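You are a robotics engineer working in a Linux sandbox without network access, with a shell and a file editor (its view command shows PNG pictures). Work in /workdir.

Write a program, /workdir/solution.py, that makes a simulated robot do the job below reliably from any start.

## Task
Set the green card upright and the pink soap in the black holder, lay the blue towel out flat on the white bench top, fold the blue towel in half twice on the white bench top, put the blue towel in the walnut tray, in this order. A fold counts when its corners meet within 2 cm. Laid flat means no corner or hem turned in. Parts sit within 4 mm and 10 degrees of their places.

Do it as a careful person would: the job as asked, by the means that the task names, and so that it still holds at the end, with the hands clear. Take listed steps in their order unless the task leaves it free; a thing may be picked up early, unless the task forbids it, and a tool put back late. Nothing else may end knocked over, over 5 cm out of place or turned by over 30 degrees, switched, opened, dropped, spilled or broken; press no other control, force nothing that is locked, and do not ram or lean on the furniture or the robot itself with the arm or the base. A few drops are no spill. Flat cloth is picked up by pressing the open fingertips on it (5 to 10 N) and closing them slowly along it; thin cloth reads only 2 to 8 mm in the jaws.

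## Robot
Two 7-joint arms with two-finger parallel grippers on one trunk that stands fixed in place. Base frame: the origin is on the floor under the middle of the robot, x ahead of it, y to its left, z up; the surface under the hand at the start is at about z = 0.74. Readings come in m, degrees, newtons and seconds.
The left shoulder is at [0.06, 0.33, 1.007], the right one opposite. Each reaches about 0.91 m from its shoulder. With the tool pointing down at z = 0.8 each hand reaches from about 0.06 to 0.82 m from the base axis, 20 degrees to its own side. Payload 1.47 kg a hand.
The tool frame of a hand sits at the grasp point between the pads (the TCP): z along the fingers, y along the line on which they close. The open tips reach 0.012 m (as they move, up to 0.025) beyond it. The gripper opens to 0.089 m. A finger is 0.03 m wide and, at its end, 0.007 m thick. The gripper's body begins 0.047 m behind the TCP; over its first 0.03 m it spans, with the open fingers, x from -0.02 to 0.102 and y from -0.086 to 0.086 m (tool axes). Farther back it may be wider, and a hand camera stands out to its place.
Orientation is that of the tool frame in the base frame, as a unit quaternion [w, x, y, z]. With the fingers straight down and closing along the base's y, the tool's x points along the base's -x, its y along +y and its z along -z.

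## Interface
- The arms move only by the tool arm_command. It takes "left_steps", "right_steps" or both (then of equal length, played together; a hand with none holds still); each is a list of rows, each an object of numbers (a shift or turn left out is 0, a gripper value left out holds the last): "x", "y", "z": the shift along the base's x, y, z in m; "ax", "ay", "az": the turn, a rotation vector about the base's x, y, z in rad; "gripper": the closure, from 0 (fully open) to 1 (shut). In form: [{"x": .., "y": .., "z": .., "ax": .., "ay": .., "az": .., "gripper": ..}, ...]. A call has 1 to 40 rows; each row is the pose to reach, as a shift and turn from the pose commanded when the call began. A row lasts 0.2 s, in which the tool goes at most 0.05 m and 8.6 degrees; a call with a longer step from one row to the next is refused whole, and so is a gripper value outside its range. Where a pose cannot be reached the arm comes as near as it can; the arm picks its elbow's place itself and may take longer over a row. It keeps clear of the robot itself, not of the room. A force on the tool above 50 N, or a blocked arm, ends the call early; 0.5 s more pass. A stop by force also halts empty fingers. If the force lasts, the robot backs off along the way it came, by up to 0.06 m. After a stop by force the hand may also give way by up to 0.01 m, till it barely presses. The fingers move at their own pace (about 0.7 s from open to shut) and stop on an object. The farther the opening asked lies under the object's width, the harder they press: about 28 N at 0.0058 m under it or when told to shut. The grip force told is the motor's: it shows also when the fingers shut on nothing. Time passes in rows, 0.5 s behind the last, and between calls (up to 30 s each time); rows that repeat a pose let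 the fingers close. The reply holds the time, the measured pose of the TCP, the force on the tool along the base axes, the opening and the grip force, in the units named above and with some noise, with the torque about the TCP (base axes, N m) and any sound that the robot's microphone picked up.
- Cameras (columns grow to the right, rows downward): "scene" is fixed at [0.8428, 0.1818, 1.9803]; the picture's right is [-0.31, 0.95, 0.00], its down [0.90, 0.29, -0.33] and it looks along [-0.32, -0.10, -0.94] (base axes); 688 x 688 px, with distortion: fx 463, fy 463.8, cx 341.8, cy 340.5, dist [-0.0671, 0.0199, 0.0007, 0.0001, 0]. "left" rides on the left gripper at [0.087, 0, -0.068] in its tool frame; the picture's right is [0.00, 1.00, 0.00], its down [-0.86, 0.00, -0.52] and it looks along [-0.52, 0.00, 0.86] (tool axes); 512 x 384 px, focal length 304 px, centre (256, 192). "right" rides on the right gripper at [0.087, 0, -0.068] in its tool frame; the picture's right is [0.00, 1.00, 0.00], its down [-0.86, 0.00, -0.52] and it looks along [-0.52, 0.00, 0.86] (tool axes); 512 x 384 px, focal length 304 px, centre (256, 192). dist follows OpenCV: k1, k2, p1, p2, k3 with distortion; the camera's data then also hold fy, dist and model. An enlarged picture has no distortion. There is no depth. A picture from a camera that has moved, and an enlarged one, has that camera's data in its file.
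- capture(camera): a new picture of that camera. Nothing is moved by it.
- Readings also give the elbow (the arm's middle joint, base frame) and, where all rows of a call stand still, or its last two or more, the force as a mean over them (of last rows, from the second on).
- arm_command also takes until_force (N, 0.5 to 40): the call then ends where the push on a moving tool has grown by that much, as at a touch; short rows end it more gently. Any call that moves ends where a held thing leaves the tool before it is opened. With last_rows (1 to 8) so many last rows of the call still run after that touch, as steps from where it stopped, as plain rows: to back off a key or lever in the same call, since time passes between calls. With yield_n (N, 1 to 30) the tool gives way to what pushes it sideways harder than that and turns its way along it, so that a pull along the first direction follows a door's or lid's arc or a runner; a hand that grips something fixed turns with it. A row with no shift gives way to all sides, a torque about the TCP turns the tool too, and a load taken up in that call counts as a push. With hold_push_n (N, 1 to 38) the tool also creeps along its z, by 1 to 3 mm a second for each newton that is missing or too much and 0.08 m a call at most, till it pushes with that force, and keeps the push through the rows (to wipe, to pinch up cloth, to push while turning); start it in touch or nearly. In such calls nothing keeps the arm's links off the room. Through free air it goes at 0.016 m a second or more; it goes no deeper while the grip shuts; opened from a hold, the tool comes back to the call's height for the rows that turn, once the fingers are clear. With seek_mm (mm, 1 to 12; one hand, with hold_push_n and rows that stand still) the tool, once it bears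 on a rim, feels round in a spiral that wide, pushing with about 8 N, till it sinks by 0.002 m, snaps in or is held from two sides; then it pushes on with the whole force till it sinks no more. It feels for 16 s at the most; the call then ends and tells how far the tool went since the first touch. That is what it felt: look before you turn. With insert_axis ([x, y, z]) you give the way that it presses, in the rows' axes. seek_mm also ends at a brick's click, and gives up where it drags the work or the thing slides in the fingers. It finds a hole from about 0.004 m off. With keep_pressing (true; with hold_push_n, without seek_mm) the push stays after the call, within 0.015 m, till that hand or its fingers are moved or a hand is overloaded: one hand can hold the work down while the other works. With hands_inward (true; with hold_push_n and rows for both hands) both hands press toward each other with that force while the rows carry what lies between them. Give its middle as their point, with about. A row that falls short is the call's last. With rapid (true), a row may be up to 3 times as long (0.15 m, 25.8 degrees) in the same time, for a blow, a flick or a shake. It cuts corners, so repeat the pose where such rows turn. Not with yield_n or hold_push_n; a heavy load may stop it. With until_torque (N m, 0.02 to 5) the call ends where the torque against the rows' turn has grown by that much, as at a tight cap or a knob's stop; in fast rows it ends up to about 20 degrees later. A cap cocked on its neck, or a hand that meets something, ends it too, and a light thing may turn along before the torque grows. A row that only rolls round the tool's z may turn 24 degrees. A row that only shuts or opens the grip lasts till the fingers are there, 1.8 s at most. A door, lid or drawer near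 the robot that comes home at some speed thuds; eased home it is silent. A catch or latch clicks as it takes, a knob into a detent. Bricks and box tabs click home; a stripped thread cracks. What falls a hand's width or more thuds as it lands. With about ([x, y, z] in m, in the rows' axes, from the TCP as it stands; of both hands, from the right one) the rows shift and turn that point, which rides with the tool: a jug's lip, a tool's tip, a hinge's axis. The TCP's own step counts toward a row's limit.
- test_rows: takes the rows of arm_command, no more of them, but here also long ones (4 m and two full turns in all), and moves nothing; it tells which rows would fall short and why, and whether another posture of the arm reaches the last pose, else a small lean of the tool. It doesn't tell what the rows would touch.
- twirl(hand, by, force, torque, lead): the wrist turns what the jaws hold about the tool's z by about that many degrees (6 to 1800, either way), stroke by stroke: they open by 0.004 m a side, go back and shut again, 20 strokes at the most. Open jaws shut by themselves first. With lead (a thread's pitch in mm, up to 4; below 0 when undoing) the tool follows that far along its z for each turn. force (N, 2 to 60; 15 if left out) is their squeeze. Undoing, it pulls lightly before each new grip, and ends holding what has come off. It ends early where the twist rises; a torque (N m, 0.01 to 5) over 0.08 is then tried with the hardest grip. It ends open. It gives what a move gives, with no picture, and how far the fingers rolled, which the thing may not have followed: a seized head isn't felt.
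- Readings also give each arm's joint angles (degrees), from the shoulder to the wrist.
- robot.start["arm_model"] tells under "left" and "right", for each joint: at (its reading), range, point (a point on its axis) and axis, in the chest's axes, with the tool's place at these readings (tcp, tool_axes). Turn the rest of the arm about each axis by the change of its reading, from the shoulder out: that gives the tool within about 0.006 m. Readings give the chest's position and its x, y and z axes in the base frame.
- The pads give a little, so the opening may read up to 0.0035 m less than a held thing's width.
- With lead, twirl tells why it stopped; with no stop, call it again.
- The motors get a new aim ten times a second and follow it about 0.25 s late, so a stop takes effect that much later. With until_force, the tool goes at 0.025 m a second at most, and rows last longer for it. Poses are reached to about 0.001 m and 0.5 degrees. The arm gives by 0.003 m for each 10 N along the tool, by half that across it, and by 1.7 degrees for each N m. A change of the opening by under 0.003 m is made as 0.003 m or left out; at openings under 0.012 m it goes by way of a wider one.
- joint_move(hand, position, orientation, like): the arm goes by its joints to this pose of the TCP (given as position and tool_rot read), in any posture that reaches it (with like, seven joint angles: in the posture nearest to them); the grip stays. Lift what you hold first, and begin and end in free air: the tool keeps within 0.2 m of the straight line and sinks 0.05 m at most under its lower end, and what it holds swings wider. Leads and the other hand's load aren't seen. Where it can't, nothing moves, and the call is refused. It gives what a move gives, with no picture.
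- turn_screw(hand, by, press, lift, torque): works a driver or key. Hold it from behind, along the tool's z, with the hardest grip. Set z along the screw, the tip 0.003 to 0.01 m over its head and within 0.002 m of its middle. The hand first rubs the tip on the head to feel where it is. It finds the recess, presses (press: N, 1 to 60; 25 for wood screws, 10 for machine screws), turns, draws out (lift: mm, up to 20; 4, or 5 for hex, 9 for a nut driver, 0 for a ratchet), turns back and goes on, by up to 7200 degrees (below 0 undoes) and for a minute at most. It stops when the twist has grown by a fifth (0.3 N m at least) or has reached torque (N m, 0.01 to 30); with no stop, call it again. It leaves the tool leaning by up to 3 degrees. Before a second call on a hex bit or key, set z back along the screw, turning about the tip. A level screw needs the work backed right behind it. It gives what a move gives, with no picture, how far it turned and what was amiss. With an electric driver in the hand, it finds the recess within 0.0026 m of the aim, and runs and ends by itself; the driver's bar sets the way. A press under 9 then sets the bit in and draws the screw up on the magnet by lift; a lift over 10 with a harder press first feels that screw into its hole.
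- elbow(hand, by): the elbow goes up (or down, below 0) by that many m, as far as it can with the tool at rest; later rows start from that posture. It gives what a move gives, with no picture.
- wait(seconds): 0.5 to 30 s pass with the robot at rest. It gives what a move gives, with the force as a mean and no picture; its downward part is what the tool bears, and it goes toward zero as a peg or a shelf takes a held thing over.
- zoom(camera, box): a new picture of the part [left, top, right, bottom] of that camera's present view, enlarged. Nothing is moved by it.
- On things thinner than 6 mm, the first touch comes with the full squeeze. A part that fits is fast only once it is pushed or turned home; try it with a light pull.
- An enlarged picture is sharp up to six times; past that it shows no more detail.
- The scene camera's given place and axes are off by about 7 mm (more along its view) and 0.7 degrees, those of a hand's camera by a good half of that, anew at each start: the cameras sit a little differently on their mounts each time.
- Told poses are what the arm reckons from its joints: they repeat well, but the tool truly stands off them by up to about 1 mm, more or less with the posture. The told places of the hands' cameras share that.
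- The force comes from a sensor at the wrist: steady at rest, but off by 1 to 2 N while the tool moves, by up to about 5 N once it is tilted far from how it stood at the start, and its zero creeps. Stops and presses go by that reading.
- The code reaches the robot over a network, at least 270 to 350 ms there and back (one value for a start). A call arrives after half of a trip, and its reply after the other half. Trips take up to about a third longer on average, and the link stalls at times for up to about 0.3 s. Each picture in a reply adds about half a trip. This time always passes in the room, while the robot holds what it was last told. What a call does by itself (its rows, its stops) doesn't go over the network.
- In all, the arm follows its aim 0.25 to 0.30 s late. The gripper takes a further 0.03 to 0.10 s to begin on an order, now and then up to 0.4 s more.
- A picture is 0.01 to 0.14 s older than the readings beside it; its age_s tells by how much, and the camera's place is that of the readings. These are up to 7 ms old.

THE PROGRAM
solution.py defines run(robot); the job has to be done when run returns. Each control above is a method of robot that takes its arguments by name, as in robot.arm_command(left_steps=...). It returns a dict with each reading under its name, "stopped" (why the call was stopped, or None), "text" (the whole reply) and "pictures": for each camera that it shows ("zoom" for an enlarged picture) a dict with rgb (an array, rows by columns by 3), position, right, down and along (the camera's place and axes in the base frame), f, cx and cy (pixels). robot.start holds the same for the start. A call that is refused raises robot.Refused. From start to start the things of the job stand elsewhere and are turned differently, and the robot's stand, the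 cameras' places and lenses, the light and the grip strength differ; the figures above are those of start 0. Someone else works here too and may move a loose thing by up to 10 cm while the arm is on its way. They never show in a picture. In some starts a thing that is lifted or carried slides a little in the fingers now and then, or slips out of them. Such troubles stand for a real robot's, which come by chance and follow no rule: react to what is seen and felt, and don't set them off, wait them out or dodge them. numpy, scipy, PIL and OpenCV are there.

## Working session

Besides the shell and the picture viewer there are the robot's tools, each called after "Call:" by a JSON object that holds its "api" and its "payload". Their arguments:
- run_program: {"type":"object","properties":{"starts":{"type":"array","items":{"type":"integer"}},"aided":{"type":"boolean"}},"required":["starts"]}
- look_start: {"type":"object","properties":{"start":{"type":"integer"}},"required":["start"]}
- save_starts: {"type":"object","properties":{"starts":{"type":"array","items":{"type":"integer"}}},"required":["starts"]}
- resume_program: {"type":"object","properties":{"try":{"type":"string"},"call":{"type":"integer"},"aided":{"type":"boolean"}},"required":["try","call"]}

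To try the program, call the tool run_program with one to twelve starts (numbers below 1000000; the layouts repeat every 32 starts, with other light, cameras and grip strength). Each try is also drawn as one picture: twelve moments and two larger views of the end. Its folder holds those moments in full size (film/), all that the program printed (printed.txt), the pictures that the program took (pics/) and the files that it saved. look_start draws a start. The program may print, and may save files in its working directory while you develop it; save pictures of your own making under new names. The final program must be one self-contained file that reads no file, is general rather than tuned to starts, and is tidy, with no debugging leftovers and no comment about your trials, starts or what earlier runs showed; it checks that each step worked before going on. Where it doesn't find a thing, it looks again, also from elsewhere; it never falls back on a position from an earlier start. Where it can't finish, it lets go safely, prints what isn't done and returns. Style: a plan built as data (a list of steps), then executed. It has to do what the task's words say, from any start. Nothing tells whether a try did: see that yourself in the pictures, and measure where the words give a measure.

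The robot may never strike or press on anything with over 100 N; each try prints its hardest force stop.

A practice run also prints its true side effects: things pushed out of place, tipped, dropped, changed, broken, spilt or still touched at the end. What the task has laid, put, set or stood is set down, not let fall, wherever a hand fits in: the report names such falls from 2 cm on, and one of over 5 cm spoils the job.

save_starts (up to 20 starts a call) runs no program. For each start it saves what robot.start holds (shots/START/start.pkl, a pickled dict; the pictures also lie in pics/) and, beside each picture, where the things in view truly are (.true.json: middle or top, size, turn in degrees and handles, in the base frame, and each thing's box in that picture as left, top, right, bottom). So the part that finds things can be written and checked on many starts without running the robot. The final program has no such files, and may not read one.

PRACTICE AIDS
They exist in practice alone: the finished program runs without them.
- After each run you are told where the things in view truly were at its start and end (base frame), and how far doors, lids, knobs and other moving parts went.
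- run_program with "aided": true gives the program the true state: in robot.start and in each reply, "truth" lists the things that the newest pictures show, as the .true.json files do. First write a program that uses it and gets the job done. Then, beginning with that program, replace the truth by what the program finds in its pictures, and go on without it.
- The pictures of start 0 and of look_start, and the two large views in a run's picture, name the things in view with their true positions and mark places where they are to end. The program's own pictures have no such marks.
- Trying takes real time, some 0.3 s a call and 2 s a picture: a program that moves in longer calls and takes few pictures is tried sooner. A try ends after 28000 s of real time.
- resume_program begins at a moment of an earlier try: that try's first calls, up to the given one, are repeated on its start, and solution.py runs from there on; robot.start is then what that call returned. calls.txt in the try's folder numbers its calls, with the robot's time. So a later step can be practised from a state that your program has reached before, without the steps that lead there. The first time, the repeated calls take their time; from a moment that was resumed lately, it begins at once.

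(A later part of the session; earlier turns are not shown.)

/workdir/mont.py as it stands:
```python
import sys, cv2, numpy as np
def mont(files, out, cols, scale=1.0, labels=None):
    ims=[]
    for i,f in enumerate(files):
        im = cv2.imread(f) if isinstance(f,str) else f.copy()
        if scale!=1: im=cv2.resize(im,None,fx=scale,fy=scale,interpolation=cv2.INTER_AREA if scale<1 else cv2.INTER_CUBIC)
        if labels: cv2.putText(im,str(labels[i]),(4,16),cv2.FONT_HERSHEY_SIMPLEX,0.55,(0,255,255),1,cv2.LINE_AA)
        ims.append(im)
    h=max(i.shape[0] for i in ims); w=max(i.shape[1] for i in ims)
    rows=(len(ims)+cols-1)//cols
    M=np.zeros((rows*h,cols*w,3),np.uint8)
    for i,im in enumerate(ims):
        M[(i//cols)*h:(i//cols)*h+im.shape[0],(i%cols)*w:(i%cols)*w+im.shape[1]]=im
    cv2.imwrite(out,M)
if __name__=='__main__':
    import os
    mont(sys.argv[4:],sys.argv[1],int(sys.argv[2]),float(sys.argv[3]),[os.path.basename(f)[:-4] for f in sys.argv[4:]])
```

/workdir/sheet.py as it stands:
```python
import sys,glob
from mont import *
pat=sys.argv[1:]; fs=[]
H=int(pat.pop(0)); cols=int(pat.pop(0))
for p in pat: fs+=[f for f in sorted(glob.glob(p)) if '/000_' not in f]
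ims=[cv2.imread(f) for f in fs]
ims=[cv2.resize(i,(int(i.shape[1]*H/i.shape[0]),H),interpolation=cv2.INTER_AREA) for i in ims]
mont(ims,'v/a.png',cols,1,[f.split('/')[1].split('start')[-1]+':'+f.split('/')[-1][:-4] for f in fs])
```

```bash
cd /workdir && cat lg.sh; ls runs | tr '\n' ' ' | cut -c1-3000; echo; W=170 ./lg.sh 048 | grep -v "survey\|in hand\|err(\|lowered\|seated\|true up" | head -230
```

```text
#!/bin/bash
# lg.sh RUN [starts]
r=$1; shift
for d in runs/${r}_start*; do s=${d##*start}; if [ $# -gt 0 ] && ! [[ " $* " == *" $s "* ]]; then continue; fi; echo "== $s"; grep -v -E '^(in hand|   err|lowered|true up)' $d/log.txt | sed -E 's/F=\[[^]]*\] //g; s/ +/ /g; s/; the commanded.*one//' | cut -c1-${W:-170}; done
002_start1 004_start0 005_start0 006_start15 006_start22 006_start5 007_start15 007_start4 008_start15 009_start15 010_start15 011_start15 012_start15 013_start15 014_start15 015_start15 016_start15 017_start15 018_start15 019_start15 020_start15 021_start15 022_start15 023_start15 024_start15 025_start15 026_start15 027_start15 028_start15 029_start15 030_start15 031_start15 032_start15 033_start15 034_start15 035_start15 036_start15 037_start15 038_start15 039_start15 039_start19 039_start22 039_start4 040_start20 040_start22 040_start26 041_start19 041_start2 041_start25 042_start32 042_start33 042_start34 042_start37 042_start40 042_start41 042_start55 042_start56 042_start57 042_start58 042_start61 042_start62 043_start34 043_start37 043_start41 043_start61 044_start34 044_start37 044_start50 044_start61 045_start34 045_start37 045_start50 045_start61 046_start34 046_start41 046_start50 046_start61 047_start35 047_start47 047_start52 047_start57 048_start35 048_start41 048_start52 048_start57 049_start57 050_start57 051_start57 052_start57 053_start57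 054_start57 055_start57 056_start57 057_start57 058_start57 059_start57 060_start57 061_start57 062_start57 063_start57 064_start57 065_start57 066_start57 067_start57 068_start57 069_start57 070_start57 071_start57 072_start57 073_start57 074_start57 075_start57 076_start57 077_start57 078_start57 079_start57 080_start57 081_start57 082_start57 083_start57 084_start57 085_start57 086_start57 087_start57 088_start57 089_start57 090_start57 091_start57 092_start57 093_start57 094_start57 095_start57 096_start57 097_start57 098_start57 099_start57 100_start57 101_start57 102_start57 103_start57 104_start57 105_start57 106_start57 107_start57 108_start57 

== 35
[122 rt175] CK 58 parts done
[122 rt180] look 60 area 0.30 open 0.3 | 0.7 #2 d5
 site 0.44 0.29 0.0 0 [0.47 0.01]
 close 62 right doubt 0.8 moved [-4. 5.] #2 d1.4
[136.5 rt206] pinched lean [0] l: p=[0.3 0.52 1. ] o=0.0396 r: p=[0.384 0.158 0.743] o=0.0044
 site 0.5 0.26 0.44 0 [0.47 0. ]
[154 rt297] look 69 area 0.44 open 0.47 | 0.6 #0 d29 | 0.7 #3 d6 | 2.1 #1 d86
 second 1.8 [np.float64(7.5), np.float64(7.6), np.float64(1.8), np.float64(4.3), np.float64(8.5), np.float64(11.0)]
 close 71 left doubt 0.3 moved [-2. 5.] #3 d2.4
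[165.9 rt354] pinched lean [0] l: p=[0.377 0.102 0.743] o=0.0044 r: p=[ 0.223 -0. 0.78 ] o=0.0041
[191.9 rt495] stretched 0.250 stopped in row 8 (right hand): the force on the tool changed by as muc l: p=[0.373 0.136 1.19 ] o=0.0032 r: p=[ 0.372 -0.114 1.189] o=0.0041
[205 rt542] look 83 area 0.94 open 0.96 | 0.0 #2 d2 | 0.0 #1 d17 | 0.1 #0 d14 | 0.6 #3 d4
 corners [[0.301, 0.176, 0.743], [0.299, -0.119, 0.743], [0.698, -0.128, 0.743], [0.705, 0.16, 0.751]] open 0.96 top 0.751 edges [0.295 0.399 0.288 0.404]
[205 rt542] CK 83 spread
[205 rt545] look 84 area 0.94 open 0.96 | 0.0 #0 d14 | 0.0 #1 d17 | 0.1 #3 d5 | 0.3 #2 d3
 close 86 left doubt 0.8 moved [-5. 3.] #0 d19.6
 close 87 right doubt 2.1 moved [-4. -0.] #1 d20.6
[217.2 rt583] pinched lean [0, 0] l: p=[0.297 0.157 0.744] o=0.0128 r: p=[ 0.293 -0.1 0.745] o=0.0104
[225.2 rt628] stretched 0.262 stopped in row 5 (right hand): the force on the tool changed by as muc l: p=[0.373 0.14 1.19 ] o=0.0124 r: p=[ 0.372 -0.121 1.19 ] o=0.0048
[241 rt687] look 97 area 0.92 open 0.94 | 0.0 #3 d6 | 0.5 #2 d1 | 3.1 #1 d26 | 4.6 #0 d31
 corners [[0.671, 0.157, 0.762], [0.676, -0.137, 0.749], [0.296, -0.144, 0.747], [0.29, 0.153, 0.743]] open 0.94 top 0.762 edges [0.294 0.38 0.297 0.381]
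[241 rt687] CK 97 spread
[241 rt689] look 98 area 0.92 open 0.94 | 0.0 #2 d1 | 0.0 #3 d6 | 3.1 #1 d26 | 4.6 #0 d31
 close 100 left doubt 0.0 moved [-5. 4.] #3 d1.1
 close 101 right doubt 1.0 moved [-3. 0.] #2 d1.8
[254.2 rt713] pinched lean [0, 0] l: p=[0.307 0.134 0.744] o=0.0048 r: p=[ 0.309 -0.121 0.744] o=0.0027
[260.8 rt745] stretched 0.260 stopped in row 5 (right hand): the force on the tool changed by as muc l: p=[0.373 0.141 1.189] o=0.0048 r: p=[ 0.373 -0.12 1.19 ] o=0.0027
[275 rt803] look 111 area 0.95 open 0.96 | 0.0 #2 d2 | 0.1 #1 d16 | 0.1 #0 d13 | 0.3 #3 d5
 corners [[0.309, 0.199, 0.743], [0.28, -0.098, 0.743], [0.686, -0.132, 0.745], [0.711, 0.157, 0.751]] open 0.96 top 0.752 edges [0.298 0.407 0.29 0.404]
[275 rt803] CK 111 spread
== 41
[115 rt160] CK 59 parts done
[115 rt165] look 61 area 0.26 open 0.27 | 1.2 #2 d2 | 1.7 #0 d77
 site 0.44 0.29 0.44 -15 [0.6 0.29]
 close 63 left doubt 0.5 moved [1. 2.] #2 d0.7
[128.8 rt195] pinched lean [0] l: p=[0.675 0.418 0.746] o=0.0032 r: p=[ 0.3 -0.52 1.001] o=0.04
 site 0.5 0.26 2.41 -45 [0.49 0.36]
[140 rt254] look 69 area 0.38 open 0.42 | 1.2 #1 d2 | 3.0 #0 d2 | 4.7 #0 d93
 second 12.4 [np.float64(193.6), np.float64(12.4), np.float64(55.9), np.float64(12.4), np.float64(16.6), np.float64(14.0)]
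 close 71 right doubt 3.0 moved [ 1. -1.] #0 d0.8
[157.1 rt332] pinched lean [8] l: p=[0.314 0.54 0.78 ] o=0.0032 r: p=[0.545 0.222 0.748] o=0.0
[157.1 rt332] trouble the fingers hold no cloth l: p=[0.314 0.54 0.78 ] o=0.0032 r: p=[0.545 0.222 0.748] o=0.0
 site 0.5 0.26 2.41 -45 [0.49 0.36]
[179 rt431] look 79 area 0.33 open 0.37 | 4.3 #0 d1 | 4.4 #0 d90 | 4.4 #1 d53
 second 13.5 [np.float64(15.6), np.float64(16.1), np.float64(15.6), np.float64(13.5), np.float64(101.2), np.float64(19.2)]
 close 81 right doubt 6.7 moved [-2. 1.] #0 d90.9
[196.3 rt507] pinched lean [3] l: p=[0.314 0.54 0.78 ] o=0.0032 r: p=[0.473 0.247 0.745] o=0.0065
[210.4 rt579] stretched 0.461 stopped in row 22 (left hand): the force on the tool changed by as muc l: p=[0.564 0.542 1.19 ] o=0.0032 r: p=[0.444 0.096 1.19 ] o=0.0047
 site 0.31 0.5 1.26 -10 [ 0.51 -0.11]
 site 0.31 0.33 1.82 -10 [ 0.51 -0.09]
 site 0.31 0.39 1.44 -10 [ 0.5 -0.1]
 site 0.31 0.5 0.85 0 [0.47 0.44]
 site 0.31 0.33 0.26 -10 [0.5 0.32]
 site 0.31 0.39 0.32 0 [0.47 0.34]
[225 rt650] look 90 area 0.48 open 0.53 | 0.0 #0 d5 | 0.2 #3 d2 | 0.3 #1 d4 | 4.7 #0 d96
 second 0.7 [np.float64(4.7), np.float64(6.2), np.float64(0.7), np.float64(2.5), np.float64(5.2), np.float64(6.6), np.float64(30.0), np.float64(29.8)]
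 close 92 right doubt 0.1 moved [1. 5.] #3 d3.6
[236.9 rt699] pinched lean [0] l: p=[0.415 0.139 0.766] o=0.0032 r: p=[0.557 0.038 0.749] o=0.0029
[243.7 rt731] trouble stopped in row 20 (right hand): the held thing left the tool stopped in row 20 (right hand): the held thing left the tool; the comm l: p=[0.53 0.416
 site 0.5 0.26 2.41 -45 [0.49 0.36]
[259 rt808] look 101 area 0.41 open 0.44 | 0.3 #0 d2 | 1.9 #1 d1 | 3.4 #3 d3 | 5.7 #0 d81
 second 10.5 [np.float64(18.0), np.float64(77.4), np.float64(11.2), np.float64(10.5), np.float64(165.4), np.float64(11.7)]
 close 103 right doubt 3.2 moved [ 2. -0.] #1 d2.1
[271.4 rt866] pinched lean [22] l: p=[0.314 0.54 0.78 ] o=0.0025 r: p=[0.517 0.254 0.75 ] o=0.004
[280.7 rt913] stretched 0.410 stopped in row 13 (right hand): the force on the tool changed by as mu l: p=[0.557 0.517 1.189] o=0.0025 r: p=[0.45 0.12 1.189] o=0.004
 site 0.31 0.45 1.24 -10 [ 0.51 -0.11]
 site 0.31 0.33 1.82 -10 [ 0.51 -0.09]
 site 0.31 0.39 1.44 -10 [ 0.5 -0.1]
 site 0.31 0.45 0.89 0 [0.48 0.35]
 site 0.31 0.33 0.26 -10 [0.5 0.32]
 site 0.31 0.39 0.32 0 [0.47 0.34]
[297 rt1003] look 113 area 0.37 open 0.41 | 2.5 #1 d19
 second 24.2 [np.float64(25.2), np.float64(24.2)]
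 site 0.5 0.26 2.41 -45 [0.49 0.36]
[315 rt1100] look 117 area 0.36 open 0.38 | 1.4 #0 d2 | 4.5 #1 d2 | 5.1 #1 d79
 second 10.3 [np.float64(10.3), np.float64(55.8), np.float64(174.2), np.float64(38.7)]
 close 119 right doubt 1.1 moved [ 0. -2.] #0 d3.7
[331.1 rt1183] pinched lean [9] l: p=[0.314 0.539 0.78 ] o=0.0025 r: p=[0.572 0.207 0.746] o=0.0014
[331.1 rt1183] trouble the fingers hold no cloth l: p=[0.314 0.539 0.78 ] o=0.0025 r: p=[0.572 0.207 0.746] o=0.0014
[335.7 rt1201] TROUBLE no short hem of the towel could be taken l: p=[0.314 0.539 0.78 ] o=0.0025 r: p=[0.571 0.207 0.865] o=0.0396
 site 0.3 0.3 0.0 0 [0.51 0.34]
[359 rt1307] look 129 area 0.25 open 0.27 | 0.6 #0 d3 | 5.3 #1 d81 | 5.3 #1 d2
 close 131 right doubt 0.4 moved [ 1. -2.] #0 d3.3
[377.0 rt1356] pinched lean [7] l: p=[0.301 0.52 1.001] o=0.0396 r: p=[0.547 0.217 0.746] o=0.0076
 site 0.5 0.26 2.76 -10 [ 0.44 -0.06]
[388 rt1399] look 137 area 0.35 open 0.36 | 3.2 #2 d9 | 4.4 #3 d17
 second 10.6 [np.float64(12.8), np.float64(10.6), np.float64(15.2), np.float64(26.1)]
 close 139 left doubt 5.5 moved [-4. 7.] #2 d5.1
[401.5 rt1441] pinched lean [0] l: p=[ 0.611 -0.035 0.749] o=0.0047 r: p=[ 0.194 -0.014 0.78 ] o=0.0043
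[414.9 rt1492] stretched 0.501 stopped in row 21 (right hand): the force on the tool changed by as mu l: p=[0.568 0.561 1.191] o=0.0047 r: p=[0.44 0.077 1.19 ] o=0.0043
 site 0.31 0.54 1.58 -10 [ 0.5 -0.11]
 site 0.31 0.33 1.82 -10 [ 0.51 -0.09]
 site 0.31 0.39 1.44 -10 [ 0.5 -0.1]
 site 0.31 0.54 0.33 0 [0.47 0.42]
 site 0.31 0.33 0.26 -10 [0.5 0.32]
 site 0.31 0.39 0.32 0 [0.47 0.34]
[427 rt1544] look 148 area 0.01 open 0.11
[430.2 rt1556] trouble the blue towel is not to be seen l: p=[0.2 0.52 1.1 ] o=0.0396 r: p=[0.329 0.177 0.76 ] o=0.0043
 site 0.5 0.26 2.76 -10 [ 0.44 -0.06]
[446 rt1604] look 156 area 0.42 open 0.44 | 0.1 #3 d4 | 2.2 #2 d89
 second 4.4 [np.float64(4.4), np.float64(7.0), np.float64(12.6), np.float64(21.7)]
 close 158 left doubt 0.0 moved [1. 1.] #3 d2.3
[462.9 rt1663] pinched lean [0] l: p=[ 0.55 -0.005 0.749] o=0.0032 r: p=[ 0.194 -0.013 0.78 ] o=0.004
[470.0 rt1689] trouble stopped in row 22 (left hand): the held thing left the tool stopped in row 22 (left hand): the held thing left the tool; the comma l: p=[0.571 0.14
 site 0.5 0.26 2.76 -10 [ 0.44 -0.06]
[486 rt1741] look 167 area 0.37 open 0.37 | 2.9 #2 d63 | 5.3 #2 d39
 second 11.9 [np.float64(11.9), np.float64(12.4)]
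 close 169 left doubt 5.6 moved [-2. 17.] #2 d70.1
[497.9 rt1786] pinched lean [0] l: p=[ 0.616 -0.049 0.751] o=0.005 r: p=[ 0.195 -0.014 0.781] o=0.0043
[510.5 rt1832] stretched 0.471 stopped in row 17 (right hand): the force on the tool changed by as mu l: p=[0.565 0.546 1.19 ] o=0.0043 r: p=[0.443 0.092 1.189] o=0.004
 site 0.31 0.51 1.27 -10 [ 0.51 -0.11]
 site 0.31 0.33 1.82 -10 [ 0.51 -0.09]
 site 0.31 0.39 1.44 -10 [ 0.5 -0.1]
 site 0.31 0.51 0.7 0 [0.47 0.43]
 site 0.31 0.33 0.26 -10 [0.5 0.32]
 site 0.31 0.39 0.32 0 [0.47 0.34]
[524 rt1881] look 178 area 0.39 open 0.4 | 0.1 #3 d3 | 0.3 #1 d2 | 4.7 #2 d6
 second 0.9 [np.float64(42.2), np.float64(13.4), np.float64(2.8), np.float64(0.9), np.float64(15.7), np.float64(16.0)]
 close 180 left doubt 0.3 moved [-1. -0.] #1 d1.2
[533.4 rt1915] pinched lean [0] l: p=[0.458 0.4 0.745] o=0.0065 r: p=[0.331 0.202 0.761] o=0.004
[541.5 rt1947] stretched 0.265 stopped in row 9 (right hand): the force on the tool changed by as muc l: p=[0.539 0.447 1.19 ] o=0.0032 r: p=[0.469 0.191 1.19 ] o=0.004
[560 rt1985] look 190 area 1.00 open 1.0 | 0.1 #2 d3 | 0.1 #3 d2 | 0.1 #1 d4 | 0.4 #0 d3
 corners [[0.786, 0.095, 0.743], [0.846, 0.379, 0.745], [0.409, 0.46, 0.743], [0.355, 0.168, 0.749]] open 1.0 top 0.749 edges [0.29 0.444 0.297 0.437]
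[560 rt1985] CK 190 spread
== 52
TROUBLE stopped in row 5 (left hand): the held thing left the tool
[126 rt191] CK 70 parts done
[126 rt195] look 72 area 0.35 open 0.34 | 0.1 #2 d1 | 4.1 #3 d3 | 4.5 #0 d39 | 5.3 #3 d39
 site 0.44 0.29 0.36 0 [ 0.62 -0.06]
 close 74 left doubt 4.0 moved [0. 2.] #0 d38.9
[140.8 rt227] pinched lean [0] l: p=[ 0.527 -0.052 0.747] o=0.0071 r: p=[ 0.3 -0.519 0.999] o=0.07
 site 0.5 0.26 0.78 0 [ 0.46 -0.05]
[151 rt287] look 80 area 0.43 open 0.44 | 0.1 #2 d2 | 0.2 #3 d2
 second 6.2 [np.float64(6.6), np.float64(6.2), np.float64(32.0), np.float64(10.1)]
 close 82 right none
[156.3 rt311] trouble a corner of the towel is not where it was l: p=[ 0.211 -0.046 0.779] o=0.0061 r: p=[ 0.55 -0.095 0.841] o=0.0401
 site 0.5 0.26 0.78 0 [ 0.46 -0.05]
[174 rt398] look 87 area 0.01 open 0.15
[174 rt407] look 89 area 0.07 open 0.12
 second 99 []
 site 0.5 0.26 0.78 0 [ 0.46 -0.05]
[193 rt497] look 94 area 0.38 open 0.4 | 0.0 #2 d2 | 5.3 #3 d20
 second 6.2 [np.float64(6.4), np.float64(6.2)]
 close 96 right doubt 0.0 moved [2. 3.] #2 d1.5
[208.8 rt575] pinched lean [0] l: p=[ 0.211 -0.047 0.781] o=0.0051 r: p=[ 0.6 -0.084 0.744] o=0.0061
[229.4 rt676] stretched 0.452 stopped in row 14 (right hand): the force on the tool changed by as mu l: p=[0.52 0.17 1.19] o=0.0051 r: p=[ 0.521 -0.282 1.191] o=0.0027
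 site 0.31 0.49 1.13 20 [ 0.6 -0.26]
 site 0.31 0.33 0.22 0 [ 0.52 -0.06]
 site 0.31 0.39 0.43 10 [ 0.55 -0.05]
 site 0.31 0.49 0.74 0 [0.51 0.06]
 site 0.31 0.33 0.49 0 [0.51 0.01]
 site 0.31 0.39 0.67 0 [0.5 0.13]
[242 rt729] look 107 area 0.01 open 0.1
[245.0 rt743] trouble the blue towel is not to be seen l: p=[0.2 0.52 1.099] o=0.0401 r: p=[ 0.371 -0.158 0.76 ] o=0.0027
 site 0.5 0.26 0.54 0 [ 0.47 -0.06]
[263 rt841] look 115 area 0.39 open 0.4 | 5.3 #3 d3 | 5.9 #0 d74
 second 99 []
 site 0.5 0.26 0.54 0 [ 0.47 -0.06]
[281 rt925] look 119 area 0.48 open 0.49 | 0.4 #1 d5 | 3.6 #0 d24
 second 5.1 [np.float64(7.2), np.float64(5.1), np.float64(13.1), np.float64(13.6)]
 close 121 left doubt 0.1 moved [0. 4.] #1 d0.3
[296.6 rt998] pinched lean [5] l: p=[ 0.599 -0.144 0.745] o=0.0065 r: p=[ 0.222 -0.056 0.78 ] o=0.0024
[324.0 rt1145] stretched 0.428 stopped in row 11 (left hand): the force on the tool changed by as muc l: p=[0.52 0.157 1.19 ] o=0.0065 r: p=[ 0.52 -0.271 1.191] o=0.0024
 site 0.31 0.47 1.18 20 [ 0.6 -0.27]
 site 0.31 0.33 0.22 0 [ 0.52 -0.06]
 site 0.31 0.39 0.43 10 [ 0.55 -0.05]
 site 0.31 0.47 0.67 0 [0.51 0.07]
 site 0.31 0.33 0.49 0 [0.51 0.01]
 site 0.31 0.39 0.67 0 [0.5 0.13]
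[336 rt1204] look 133 area 0.90 open 0.88 | 0.0 #1 d2 | 0.0 #3 d4 | 0.0 #0 d1
 second 6.1 [np.float64(33.4), np.float64(33.5), np.float64(8.9), np.float64(8.2), np.float64(6.1), np.float64(6.6)]
 close 135 left doubt 0.1 moved [0. 1.] #0 d0.8
[351.4 rt1272] pinched lean [0] l: p=[0.609 0.283 0.744] o=0.0037 r: p=[ 0.372 -0.134 0.759] o=0.0024
[353.8 rt1284] TROUBLE no short hem of the towel could be taken l: p=[0.607 0.283 0.845] o=0.0031 r: p=[ 0.372 -0.135 0.85 ] o=0.0024
 site 0.3 0.3 0.16 0 [ 0.55 -0.06]
Traceback (most recent call last):
 File "solution.py", line 17, in run
 try: S.spread()
 ~~~~~~~~^^
 File "/workdir/src/i_flat.py", line 148, in spread
 raise Trouble("no short hem of the towel could be taken")
<run_path>.Trouble: no short hem of the towel could be taken

During handling of the above exception, another exception occurred:

Traceback (most recent call last):
 File "solution.py", line 19, in run
 show(st.rig,'TROUBLE '+str(e)); c.put_down(); continue
 ~~~~~~~~~~^^
 File "/workdir/src/h_cloth.py", line 173, in put_down
 self.carry([(site.outward((x, 0.0, z)), site.yaw, span) for x, z in ((0.05, self.edge()[0][2] - TOP), (-0.05, 0.035))])
 ~~~~~~~~~~^^^^^^^^^^^^^^^^^^^^^^^^^^^^^^^^^^^^^^^^^^^^^^^^^^^^^^^^^^^^^^^^^^^^^^^^^^^^^^^^^^^^^^^^^^^^^^^^^^^^^^^^^^^^^
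 File "/workdir/src/h_cloth.py", line 202, in carry
 self.rig.go({h: [poses[h] for poses in path] for h in self.holding}, speed)
 ~~~~~~~~~~~^^^^^^^^^^^^^^^^^^^^^^^^^^^^^^^^^^^^^^^^^^^^^^^^^^^^^^^^^^^^^^^^
 File "/workdir/src/b_rig.py", line 198, in go
 raise Trouble(stopped or "an arm fell short")
<run_path>.Trouble: stopped in row 18 (left hand): the held thing left the tool

== 57
[96 rt141] CK 56 parts done
[96 rt146] look 58 area 0.27 open 0.28 | 0.8 #2 d6 | 5.8 #2 d83
 site 0.44 0.29 0.03 0 [0.54 0.02]
 close 60 right doubt 1.2 moved [-1. 7.] #2 d0.7
[112.4 rt177] pinched lean [0] l: p=[0.299 0.52 1. ] o=0.0402 r: p=[0.578 0.107 0.746] o=0.0039
 site 0.5 0.26 0.45 0 [0.47 0.02]
[128 rt254] look 67 area 0.38 open 0.4 | 0.3 #0 d6 | 3.1 #1 d5 | 5.3 #3 d5
 second 4.8 [np.float64(6.8), np.float64(4.8), np.float64(12.5), np.float64(10.2)]
 close 69 left doubt 0.2 moved [0. 4.] #0 d2.0
[138.6 rt307] pinched lean [0] l: p=[0.645 0.101 0.745] o=0.0043 r: p=[0.215 0.016 0.781] o=0.0035
[167.8 rt455] stretched 0.519 l: p=[0.435 0.275 1.19 ] o=0.0043 r: p=[ 0.435 -0.244 1.19 ] o=0.0031
 site 0.31 0.56 0.88 20 [ 0.52 -0.19]
 site 0.31 0.33 0.08 0 [0.43 0.01]
 site 0.31 0.39 0.2 0 [0.43 0.01]
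 site 0.31 0.56 0.49 0 [0.42 0.2 ]
 site 0.31 0.33 0.07 0 [0.43 0.01]
 site 0.31 0.39 0.18 0 [0.43 0.03]
[180 rt516] look 81 area 0.51 open 0.56 | 0.2 #1 d2 | 0.3 #3 d6
 second 0.9 [np.float64(34.8), np.float64(24.8), np.float64(2.7), np.float64(0.9)]
 close 83 left doubt 0.3 moved [-1. 6.] #3 d1.0
[190.6 rt560] pinched lean [0] l: p=[0.453 0.092 0.744] o=0.0047 r: p=[ 0.276 -0.059 0.761] o=0.0031
[198.1 rt599] stretched 0.259 stopped in row 8 (left hand): the force on the tool changed by as much l: p=[0.435 0.146 1.189] o=0.0047 r: p=[ 0.435 -0.113 1.19 ] o=0.0031
[212 rt646] look 92 area 0.99 open 0.99 | 0.0 #1 d7 | 0.2 #0 d6 | 0.2 #2 d2 | 2.6 #3 d4
 corners [[0.326, 0.172, 0.743], [0.323, -0.125, 0.743], [0.761, -0.13, 0.743], [0.77, 0.159, 0.743]] open 0.99 top 0.75 edges [0.297 0.438 0.289 0.444]
[212 rt646] CK 92 spread
```

```bash
cd /workdir && W=190 ./lg.sh 087 | grep -v "survey" | head -190; python3 sheet.py 300 6 'runs/087_start57/o_*.png'
```

```text
== 57
resumed /workdir/runs/048_start57/ck_92.pkl
[212 rt2] CK 92 STEP 4 fold the blue towel in half
[212 rt5] look 94 area 0.99 open 0.99 | 0.0 #2 d2 | 0.0 #1 d7 | 0.2 #0 d6 | 0.3 #3 d2
 close 96 left doubt 0.1 moved [-2. 9.] #0 d1.1
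 close 97 right doubt 0.0 moved [-6. 2.] #1 d1.4
[227.8 rt43] pinched lean [0, 0] l: p=[0.349 0.153 0.743] o=0.0082 r: p=[ 0.347 -0.105 0.743] o=0.0082
 close 102 left doubt 0.1 moved [-1. 12.] #3 d2.8
 close 103 right doubt 0.0 moved [ 3. -3.] #2 d2.2
[239.3 rt85] over lean [[-0.0, 0.0], [0.0, 0.0]] l: p=[0.582 0.157 0.758] o=0.0062 r: p=[ 0.589 -0.104 0.757] o=0.0066
[251 rt106] look 113 area 0.51 open 0.52 | 0.3 #2 d214 | 1.6 #0 d217
 sides [295.7 212.3 300.3 214. ] filled 1.042 yaw 1 [0.516 0.017]
[251 rt106] TRUE top-base L,R [[-6, 8], [6, 13]] z [11, 13, 3, 3] open 0.52
[251 rt107] CK 114 STEP 5 fold the blue towel in half again
[251 rt108] look 115 area 0.51 open 0.52 | 0.1 #2 d213 | 0.8 #0 d216 | 5.9 #2 d4
 second fold (np.float64(6.473182121667689), ('left', 'right'), 0, {'left': 180, 'right': 180})
 close 118 left doubt 0.0 moved [-6. 3.] #2 d219.0
 close 119 right doubt 5.0 moved [-1. 0.] #2 d0.6
[274.2 rt147] pinched lean [14, 14] l: p=[ 0.435 -0.088 0.745] o=0.0109 r: p=[ 0.603 -0.088 0.745] o=0.0082
 close 123 left doubt 2.7 moved [-5. 4.] #0 d219.8
 close 124 right doubt 5.9 moved [-0. 5.] #0 d1.4
[280.3 rt170] over lean [[1.0, -0.0], [2.0, 2.0]] l: p=[0.441 0.116 0.801] o=0.0109 r: p=[0.611 0.114 0.8 ] o=0.0066
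[294 rt190] look 135 area 0.26 open 0.27 | 0.3 #2 d257 | 0.3 #2 d136
 sides [139.1 216.6 141.2 225.3] filled 1.103 yaw -1 [0.519 0.091]
[294 rt190] TRUE layers [[0, 0], [-6, 8], [5, -1], [2, -16]] z [3, 10, 13, 21] # [3, 0, 1, 2] SPREAD 25.3 open 0.27 top 0.775
FAILED fold the blue towel in half again
[294 rt193] look 137 area 0.27 open 0.27 | 0.0 #2 d135 | 0.6 #2 d257
 sides [139.1 216.7 144.4 225.8] filled 1.099 yaw -1 [0.519 0.092]
[294 rt193] TRUE layers [[0, 0], [-6, 8], [5, -1], [2, -16]] z [3, 10, 13, 21] # [3, 0, 1, 2] SPREAD 25.3 open 0.27 top 0.775
[294 rt196] look 139 area 0.27 open 0.27 | 0.0 #2 d135 | 0.7 #2 d257
 flat? [-152. -219. -149. -211. -261. -264.] 0.985 1.101
[294 rt196] TRUE layers [[0, 0], [-6, 8], [5, -1], [2, -16]] z [3, 10, 13, 21] # [3, 0, 1, 2] SPREAD 25.3 open 0.27 top 0.775
[294 rt197] CK 140 STEP 3 lay the blue towel out flat
 flat site 0.03 [0.57 0.02] 0
[294 rt199] look 141 area 0.27 open 0.27 | 0.1 #2 d134 | 0.5 #2 d257
 close 143 right doubt 3.0 moved [-4. 3.] #2 d131.8
[311.2 rt218] pinched lean [0] l: p=[0.3 0.52 1. ] o=0.0402 r: p=[0.61 0.046 0.752] o=0.0148
[323 rt259] look 149 area 0.18 open 0.25 | 0.6 #3 d129
 second 3.9 [3.9 4. ]
 close 151 left doubt 2.2 moved [-5. -4.] #3 d124.2
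[335.9 rt303] pinched lean [2] l: p=[ 0.679 -0.015 0.746] o=0.0125 r: p=[ 0.765 -0.185 0.78 ] o=0.0094
[344.4 rt334] stretched 0.226 stopped in row 5 (right hand): the force on the tool changed by as muc l: p=[0.277 0.128 1.2 ] o=0.0121 r: p=[ 0.275 -0.098 1.201] o=0.0094
[359 rt361] look 163 area 0.22 open 0.23 | 3.0 #0 d30 | 4.9 #3 d204 | 5.8 #2 d59
 flat? [ -39. -289. -53. -390. -245. -295.] 0.985 1.311
[359 rt361] TRUE top-base L,R [[-17, 25], [-38, -18]] z [17, 3, 3, 27] open 0.23
FAILED lay the blue towel out flat
[359 rt362] CK 164 STEP 3 lay the blue towel out flat
 flat site 0.03 [0.57 0.02] 0
[359 rt363] look 165 area 0.22 open 0.23 | 3.0 #0 d30 | 3.9 #2 d59
 close 167 left doubt 3.1 moved [-4. 7.] #0 d30.5
[375.6 rt378] pinched lean [0] l: p=[ 0.617 -0.041 0.748] o=0.0086 r: p=[ 0.299 -0.52 1.001] o=0.0398
[387 rt403] look 173 area 0.27 open 0.3 | 3.5 #3 d6
 second 9.2 [9.8 9.2]
 close 175 right doubt 2.6 moved [-2. 5.] #3 d1.1
[397.6 rt429] pinched lean [0] l: p=[0.35 0.291 0.781] o=0.0066 r: p=[0.451 0.069 0.745] o=0.0062
[409.4 rt461] stretched 0.362 stopped in row 16 (left hand): the force on the tool changed by as muc l: p=[0.276 0.197 1.2 ] o=0.0062 r: p=[ 0.275 -0.165 1.2 ] o=0.0047
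 wide site [1.16, 'right', 1.0, 0.27]
[425 rt501] look 185 area 0.27 open 0.3 | 4.5 #1 d25
 second 13.4 [13.4 38.9]
 close 187 left doubt 5.0 moved [-3. 1.] #1 d27.9
[435.6 rt534] pinched lean [0] l: p=[0.615 0.165 0.751] o=0.0086 r: p=[ 0.568 -0.14 0.763] o=0.0047
[446.0 rt565] stretched 0.446 stopped in row 18 (right hand): the force on the tool changed by as mu l: p=[0.274 0.239 1.2 ] o=0.0074 r: p=[ 0.274 -0.207 1.2 ] o=0.0051
 wide site [1.19, 'right', -1.0, 0.34]
[461 rt605] look 198 area 0.45 open 0.47 | 0.1 #2 d5
 second 0.6 [2.4 0.6]
 close 200 left doubt 0.2 moved [-3. 3.] #2 d1.2
[472.0 rt630] pinched lean [0] l: p=[ 0.569 -0.093 0.743] o=0.0055 r: p=[ 0.345 -0.164 0.763] o=0.0051
[481.1 rt656] stretched 0.231 stopped in row 4 (right hand): the force on the tool changed by as muc l: p=[0.275 0.131 1.2 ] o=0.0051 r: p=[ 0.276 -0.1 1.2 ] o=0.0047
[496 rt688] look 212 area 0.98 open 0.97 | 0.0 #0 d7 | 0.0 #2 d4 | 0.0 #1 d7 | 0.1 #3 d3
 flat? [ 3. -9. -8. 4. -2. -5.] 0.985 1.019
 TRUE open 0.97 top 0.753
[496 rt688] CK 212 STEP 4 fold the blue towel in half
[496 rt689] look 213 area 0.98 open 0.97 | 0.0 #0 d7 | 0.0 #2 d4 | 0.1 #1 d7 | 0.2 #3 d3
 close 215 left doubt 0.0 moved [-2. 8.] #1 d2.0
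 close 216 right doubt 0.0 moved [-6. 1.] #0 d2.4
[513.9 rt721] pinched lean [0, 0] l: p=[0.378 0.136 0.743] o=0.0055 r: p=[ 0.378 -0.122 0.743] o=0.0082
 close 221 left doubt 0.0 moved [ 2. 16.] #2 d2.4
 close 222 right doubt 0.5 moved [15. 3.] #3 d7.4
[525.6 rt755] over lean [[-0.0, 0.0], [-0.0, -0.0]] l: p=[0.584 0.144 0.758] o=0.0051 r: p=[ 0.595 -0.114 0.758] o=0.0066
[538 rt774] look 232 area 0.51 open 0.52 | 0.0 #2 d4 | 0.3 #3 d211 | 0.6 #1 d217
 sides [294. 210.1 300.4 214.3] filled 1.051 yaw 1 [0.521 0.006]
[538 rt774] TRUE top-base L,R [[-1, 9], [9, 12]] z [11, 11, 3, 9] open 0.52
[538 rt775] CK 233 STEP 5 fold the blue towel in half again
[538 rt776] look 234 area 0.51 open 0.52 | 0.2 #3 d211 | 0.3 #1 d217 | 0.3 #2 d5
 second fold (np.float64(6.638317667570718), ('left', 'right'), 0, {'left': 180, 'right': 180})
 close 237 left doubt 0.7 moved [-2. 4.] #3 d211.9
 close 238 right doubt 6.5 moved [-1. 1.] #3 d0.3
[562.4 rt815] pinched lean [14, 14] l: p=[ 0.445 -0.099 0.744] o=0.014 r: p=[ 0.606 -0.099 0.744] o=0.0074
 close 242 left doubt 2.0 moved [-6. 4.] #1 d221.7
 close 243 right doubt 3.3 moved [-0. 7.] #1 d2.6
[569.7 rt839] over lean [[1.0, 0.0], [2.0, 2.0]] l: p=[0.457 0.105 0.8 ] o=0.0137 r: p=[0.618 0.106 0.8 ] o=0.0062
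[585 rt858] look 254 area 0.27 open 0.27 | 0.0 #3 d136 | 1.2 #3 d256 | 5.2 #1 d218 | 5.4 #0 d6
 sides [128.3 215. 144.1 230. ] filled 1.140 yaw -2 [0.525 0.081]
[585 rt858] TRUE layers [[0, 0], [-1, 9], [16, -3], [11, -19]] z [3, 9, 11, 19] # [2, 1, 0, 3] SPREAD 30.1 open 0.27 top 0.778
FAILED fold the blue towel in half again
[585 rt861] look 256 area 0.27 open 0.27 | 0.1 #3 d134 | 1.0 #3 d256 | 4.5 #1 d218 | 6.0 #0 d5
 sides [128.8 216.5 143.9 231.7] filled 1.140 yaw -2 [0.525 0.082]
[585 rt861] TRUE layers [[0, 0], [-1, 9], [16, -3], [11, -19]] z [3, 9, 11, 19] # [2, 1, 0, 3] SPREAD 30.1 open 0.27 top 0.778
[585 rt863] look 258 area 0.27 open 0.27 | 0.2 #3 d134 | 1.2 #3 d256 | 5.1 #1 d218 | 5.5 #0 d4
 flat? [-164. -219. -149. -203. -262. -262.] 0.985 1.141
[585 rt863] TRUE layers [[0, 0], [-1, 9], [16, -3], [11, -19]] z [3, 9, 11, 19] # [2, 1, 0, 3] SPREAD 30.1 open 0.27 top 0.778
[585 rt865] CK 259 STEP 3 lay the blue towel out flat
 flat site 0.03 [0.57 0.02] 0
[585 rt866] look 260 area 0.27 open 0.27 | 0.2 #3 d134 | 1.1 #3 d256 | 5.2 #1 d218 | 5.6 #0 d3
 close 262 right doubt 3.0 moved [-4. 2.] #3 d132.2
[602.9 rt889] pinched lean [0] l: p=[0.3 0.52 1. ] o=0.0398 r: p=[0.612 0.032 0.753] o=0.0133
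[617 rt933] look 269 area 0.10 open 0.19 | 2.5 #2 d28 | 2.9 #1 d117
 second 17.9 [80.2 17.9]
[629 rt966] look 272 area 0.16 open 0.23 | 4.0 #2 d3
 second 99 []
[642 rt1001] look 276 area 0.18 open 0.24 | 0.3 #1 d140 | 2.3 #2 d4
 second 3.2 [3.2 3.7]
 close 278 left doubt 0.1 moved [-2. 2.] #1 d141.6
[653.1 rt1032] pinched lean [0] l: p=[ 0.671 -0.019 0.746] o=0.0133 r: p=[ 0.765 -0.186 0.78 ] o=0.0086
[662.2 rt1064] stretched 0.237 stopped in row 6 (left hand): the force on the tool changed by as much l: p=[0.275 0.134 1.199] o=0.0117 r: p=[ 0.276 -0.103 1.2 ] o=0.0086
[681 rt1114] look 291 area 0.28 open 0.28 | 3.2 #2 d198
 flat? [ 5. -322. 2. -429. -234. -224.] 0.985 1.967
[681 rt1114] TRUE top-base L,R [[1, 30], [-52, 13]] z [24, 10, 27, 8] open 0.28
FAILED lay the blue towel out flat
[681 rt1115] CK 292 STEP 3 lay the blue towel out flat
 flat site 0.03 [0.57 0.02] 0
[681 rt1117] look 293 area 0.28 open 0.28
 close 295 right doubt 5.4 moved [-4. 4.] #3 d1.0
[695.6 rt1141] pinched lean [0] l: p=[0.3 0.52 1. ] o=0.0398 r: p=[ 0.714 -0.125 0.75 ] o=0.007
[707 rt1186] look 301 area 0.18 open 0.22 | 3.5 #3 d186
 second 9.6 [9.6 9.9]
 close 303 left doubt 0.9 moved [-7. -4.] #3 d186.3
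[718.6 rt1223] pinched lean [0] l: p=[0.629 0.025 0.748] o=0.0129 r: p=[ 0.766 -0.185 0.78 ] o=0.0047
[728.1 rt1255] stretched 0.296 stopped in row 8 (left hand): the force on the tool changed by as much l: p=[0.275 0.164 1.2 ] o=0.0121 r: p=[ 0.275 -0.132 1.2 ] o=0.0043
 wide site [0.45, 'left', -1.0, 0.29]
[743 rt1300] look 314 area 0.51 open 0.52 | 0.1 #3 d5 | 6.0 #0 d8
 second 2.4 [34.2 2.4]
 close 316 right doubt 0.0 moved [-2. 5.] #3 d0.2
[754.5 rt1330] pinched lean [5] l: p=[0.372 0.191 0.763] o=0.0121 r: p=[0.63 0.118 0.744] o=0.0051
[764.5 rt1364] stretched 0.304 stopped in row 8 (left hand): the force on the tool changed by as much l: p=[0.275 0.168 1.199] o=0.0121 r: p=[ 0.275 -0.136 1.2 ] o=0.0051
 wide site [0.38, 'right', 1.0, 0.29]
[780 rt1413] look 326 area 0.66 open 0.69 | 0.6 #0 d7 | 0.7 #1 d3
 second 6.1 [ 6.1 7.8 42.3 42.7]
 close 328 left doubt 0.2 moved [-3. 7.] #0 d0.7
[790.9 rt1444] pinched lean [0] l: p=[0.394 0.138 0.743] o=0.0059 r: p=[ 0.573 -0.142 0.762] o=0.0051
[800.6 rt1472] stretched 0.411 stopped in row 12 (left hand): the force on the tool changed by as muc l: p=[0.276 0.221 1.2 ] o=0.0047 r: p=[ 0.276 -0.19 1.2 ] o=0.0051
 wide site [0.82, 'right', 1.0, 0.27]
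[816 rt1521] look 338 area 0.75 open 0.81 | 0.0 #0 d4 | 0.0 #1 d4 | 0.4 #2 d7
 second 0.5 [ 2.2 0.5 10.2 31.9 12.1 14.3]
 close 340 left doubt 0.1 moved [-1. 1.] #0 d2.4
[831.8 rt1564] pinched lean [5] l: p=[0.727 0.08 0.744] o=0.0062 r: p=[ 0.567 -0.14 0.763] o=0.0051
[842.7 rt1597] stretched 0.416 stopped in row 19 (left hand): the force on the tool changed by as muc l: p=[0.275 0.224 1.2 ] o=0.0027 r: p=[ 0.275 -0.192 1.2 ] o=0.0051
 wide site [0.84, 'right', 1.0, 0.27]
[857 rt1644] look 350 area 0.58 open 0.72 | 0.7 #0 d3 | 3.9 #1 d4
 second 1.7 [ 3.4 1.7 14. 12.5]
 close 352 left doubt 0.0 moved [-0. 3.] #0 d0.5
[872.5 rt1688] pinched lean [0] l: p=[0.701 0.088 0.746] o=0.0027 r: p=[ 0.569 -0.141 0.762] o=0.0051
[884.2 rt1721] stretched 0.418 stopped in row 20 (left hand): the force on the tool changed by as muc l: p=[0.277 0.225 1.2 ] o=0.0027 r: p=[ 0.274 -0.194 1.2 ] o=0.0051
 wide site [0.85, 'right', 1.0, 0.27]
[899 rt1764] look 362 area 0.57 open 0.71 | 2.0 #0 d5 | 4.7 #0 d50
 second 4.5 [ 6. 4.5 11.9 11.3]
 close 364 left doubt 0.8 moved [-0. 4.] #0 d1.6
[910.6 rt1796] pinched lean [0] l: p=[0.692 0.083 0.749] o=0.0055 r: p=[ 0.569 -0.141 0.762] o=0.0051
[922.3 rt1831] stretched 0.409 stopped in row 20 (left hand): the force on the tool changed by as muc l: p=[0.277 0.22 1.199] o=0.0051 r: p=[ 0.274 -0.189 1.2 ] o=0.0051
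 wide site [0.81, 'right', 1.0, 0.27]
[939 rt1881] look 375 area 0.60 open 0.77 | 0.0 #1 d2 | 0.6 #0 d6
 second 1.6 [ 6.3 16.8 3.4 1.6]
 close 377 left doubt 3.5 moved [0. 4.] #0 d2.9
[955.5 rt1922] pinched lean [0] l: p=[0.713 0.08 0.743] o=0.0086 r: p=[ 0.569 -0.141 0.763] o=0.0051
TROUBLE no short hem of the towel could be taken
[974 rt1962] look 389 area 0.42 open 0.42 | 0.6 #0 d7 | 1.0 #2 d54 | 1.3 #1 d3 | 2.6 #3 d4
 flat? [-117. -249. -2. -263. -241. -233.] 0.985 1.366
[974 rt1962] TRUE top-base L,R [[20, 290], [41, 220]] z [3, 14, 3, 3] open 0.42
FAILED lay the blue towel out flat
[974 rt1963] CK 390 STEP 3 lay the blue towel out flat
 flat site 0.03 [0.57 0.02] 0
[974 rt1965] look 391 area 0.42 open 0.42 | 0.9 #0 d7 | 1.0 #2 d54 | 1.3 #1 d3 | 2.4 #3 d4
 close 393 right doubt 3.5 moved [-3. 4.] #0 d2.1
[989.3 rt1983] pinched lean [0] l: p=[0.301 0.519 0.999] o=0.0406 r: p=[0.601 0.105 0.756] o=0.0086
[1001 rt2011] look 399 area 0.26 open 0.31 | 0.1 #2 d4 | 5.1 #3 d24
 second 5.2 [6.6 5.2]
 close 401 left doubt 0.0 moved [-4. 6.] #2 d3.6
[1016.9 rt2040] pinched lean [0] l: p=[0.58 0.099 0.743] o=0.0082 r: p=[ 0.766 -0.186 0.78 ] o=0.0059
[1028.5 rt2066] stretched 0.467 stopped in row 17 (left hand): the force on the tool changed by as muc l: p=[0.275 0.249 1.2 ] o=0.0066 r: p=[ 0.276 -0.218 1.2 ] o=0.0059
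 wide site [0.75, 'left', -1.0, 0.34]
[1051 rt2113] look 413 area 0.34 open 0.36 | 0.4 #1 d5 | 5.0 #0 d6 | 5.3 #3 d87
 second 5.3 [ 5.3 6.9 16.7 14.8]
 close 415 right doubt 0.2 moved [-3. 3.] #1 d1.1
[1062.3 rt2136] pinched lean [0] l: p=[0.345 0.176 0.763] o=0.0066 r: p=[ 0.525 -0.102 0.743] o=0.0059
[1071.0 rt2165] stretched 0.390 stopped in row 10 (left hand): the force on the tool changed by as muc l: p=[0.275 0.212 1.199] o=0.0066 r: p=[ 0.274 -0.179 1.2 ] o=0.0055
 wide site [0.74, 'right', 1.0, 0.27]
[1088 rt2217] look 425 area 0.26 open 0.44
 second 99 []
[1101 rt2261] look 429 area 0.47 open 0.56 | 0.1 #2 d6
 second 4.9 [4.9 6.4]
```

View /workdir/v/a.png

```text
read_image /workdir/v/a.png failed: ret.returncode=1, ret.stderr=b'convert: the picture is 1800x4800 pixels; each side may be at most 4096\n'
```

```bash
cd /workdir && ls runs/087_start57/o_*.png | tr '\n' ' ' | sed 's/runs\/087_start57\///g'; python3 sheet.py 300 6 'runs/087_start57/o_3*.png' 'runs/087_start57/o_4[0-3]*.png'
```

```text
o_094.png o_113.png o_115.png o_135.png o_137.png o_139.png o_141.png o_149.png o_163.png o_165.png o_173.png o_185.png o_198.png o_212.png o_213.png o_232.png o_234.png o_254.png o_256.png o_258.png o_260.png o_269.png o_272.png o_276.png o_291.png o_293.png o_301.png o_314.png o_326.png o_338.png o_350.png o_362.png o_375.png o_389.png o_391.png o_399.png o_413.png o_425.png o_429.png o_443.png o_455.png o_468.png o_482.png o_484.png o_492.png o_505.png o_517.png o_529.png o_542.png o_554.png o_557.png o_570.png o_572.png o_581.png o_593.png o_606.png o_610.png o_622.png o_635.png o_647.png o_660.png o_662.png o_670.png o_682.png o_688.png o_700.png o_715.png o_716.png o_724.png o_736.png o_749.png o_761.png o_774.png o_786.png o_798.png o_812.png o_814.png o_822.png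 o_835.png o_847.png o_860.png o_872.png o_884.png o_887.png o_901.png o_903.png o_918.png o_920.png o_928.png o_940.png o_946.png o_949.png o_961.png o_975.png 
```

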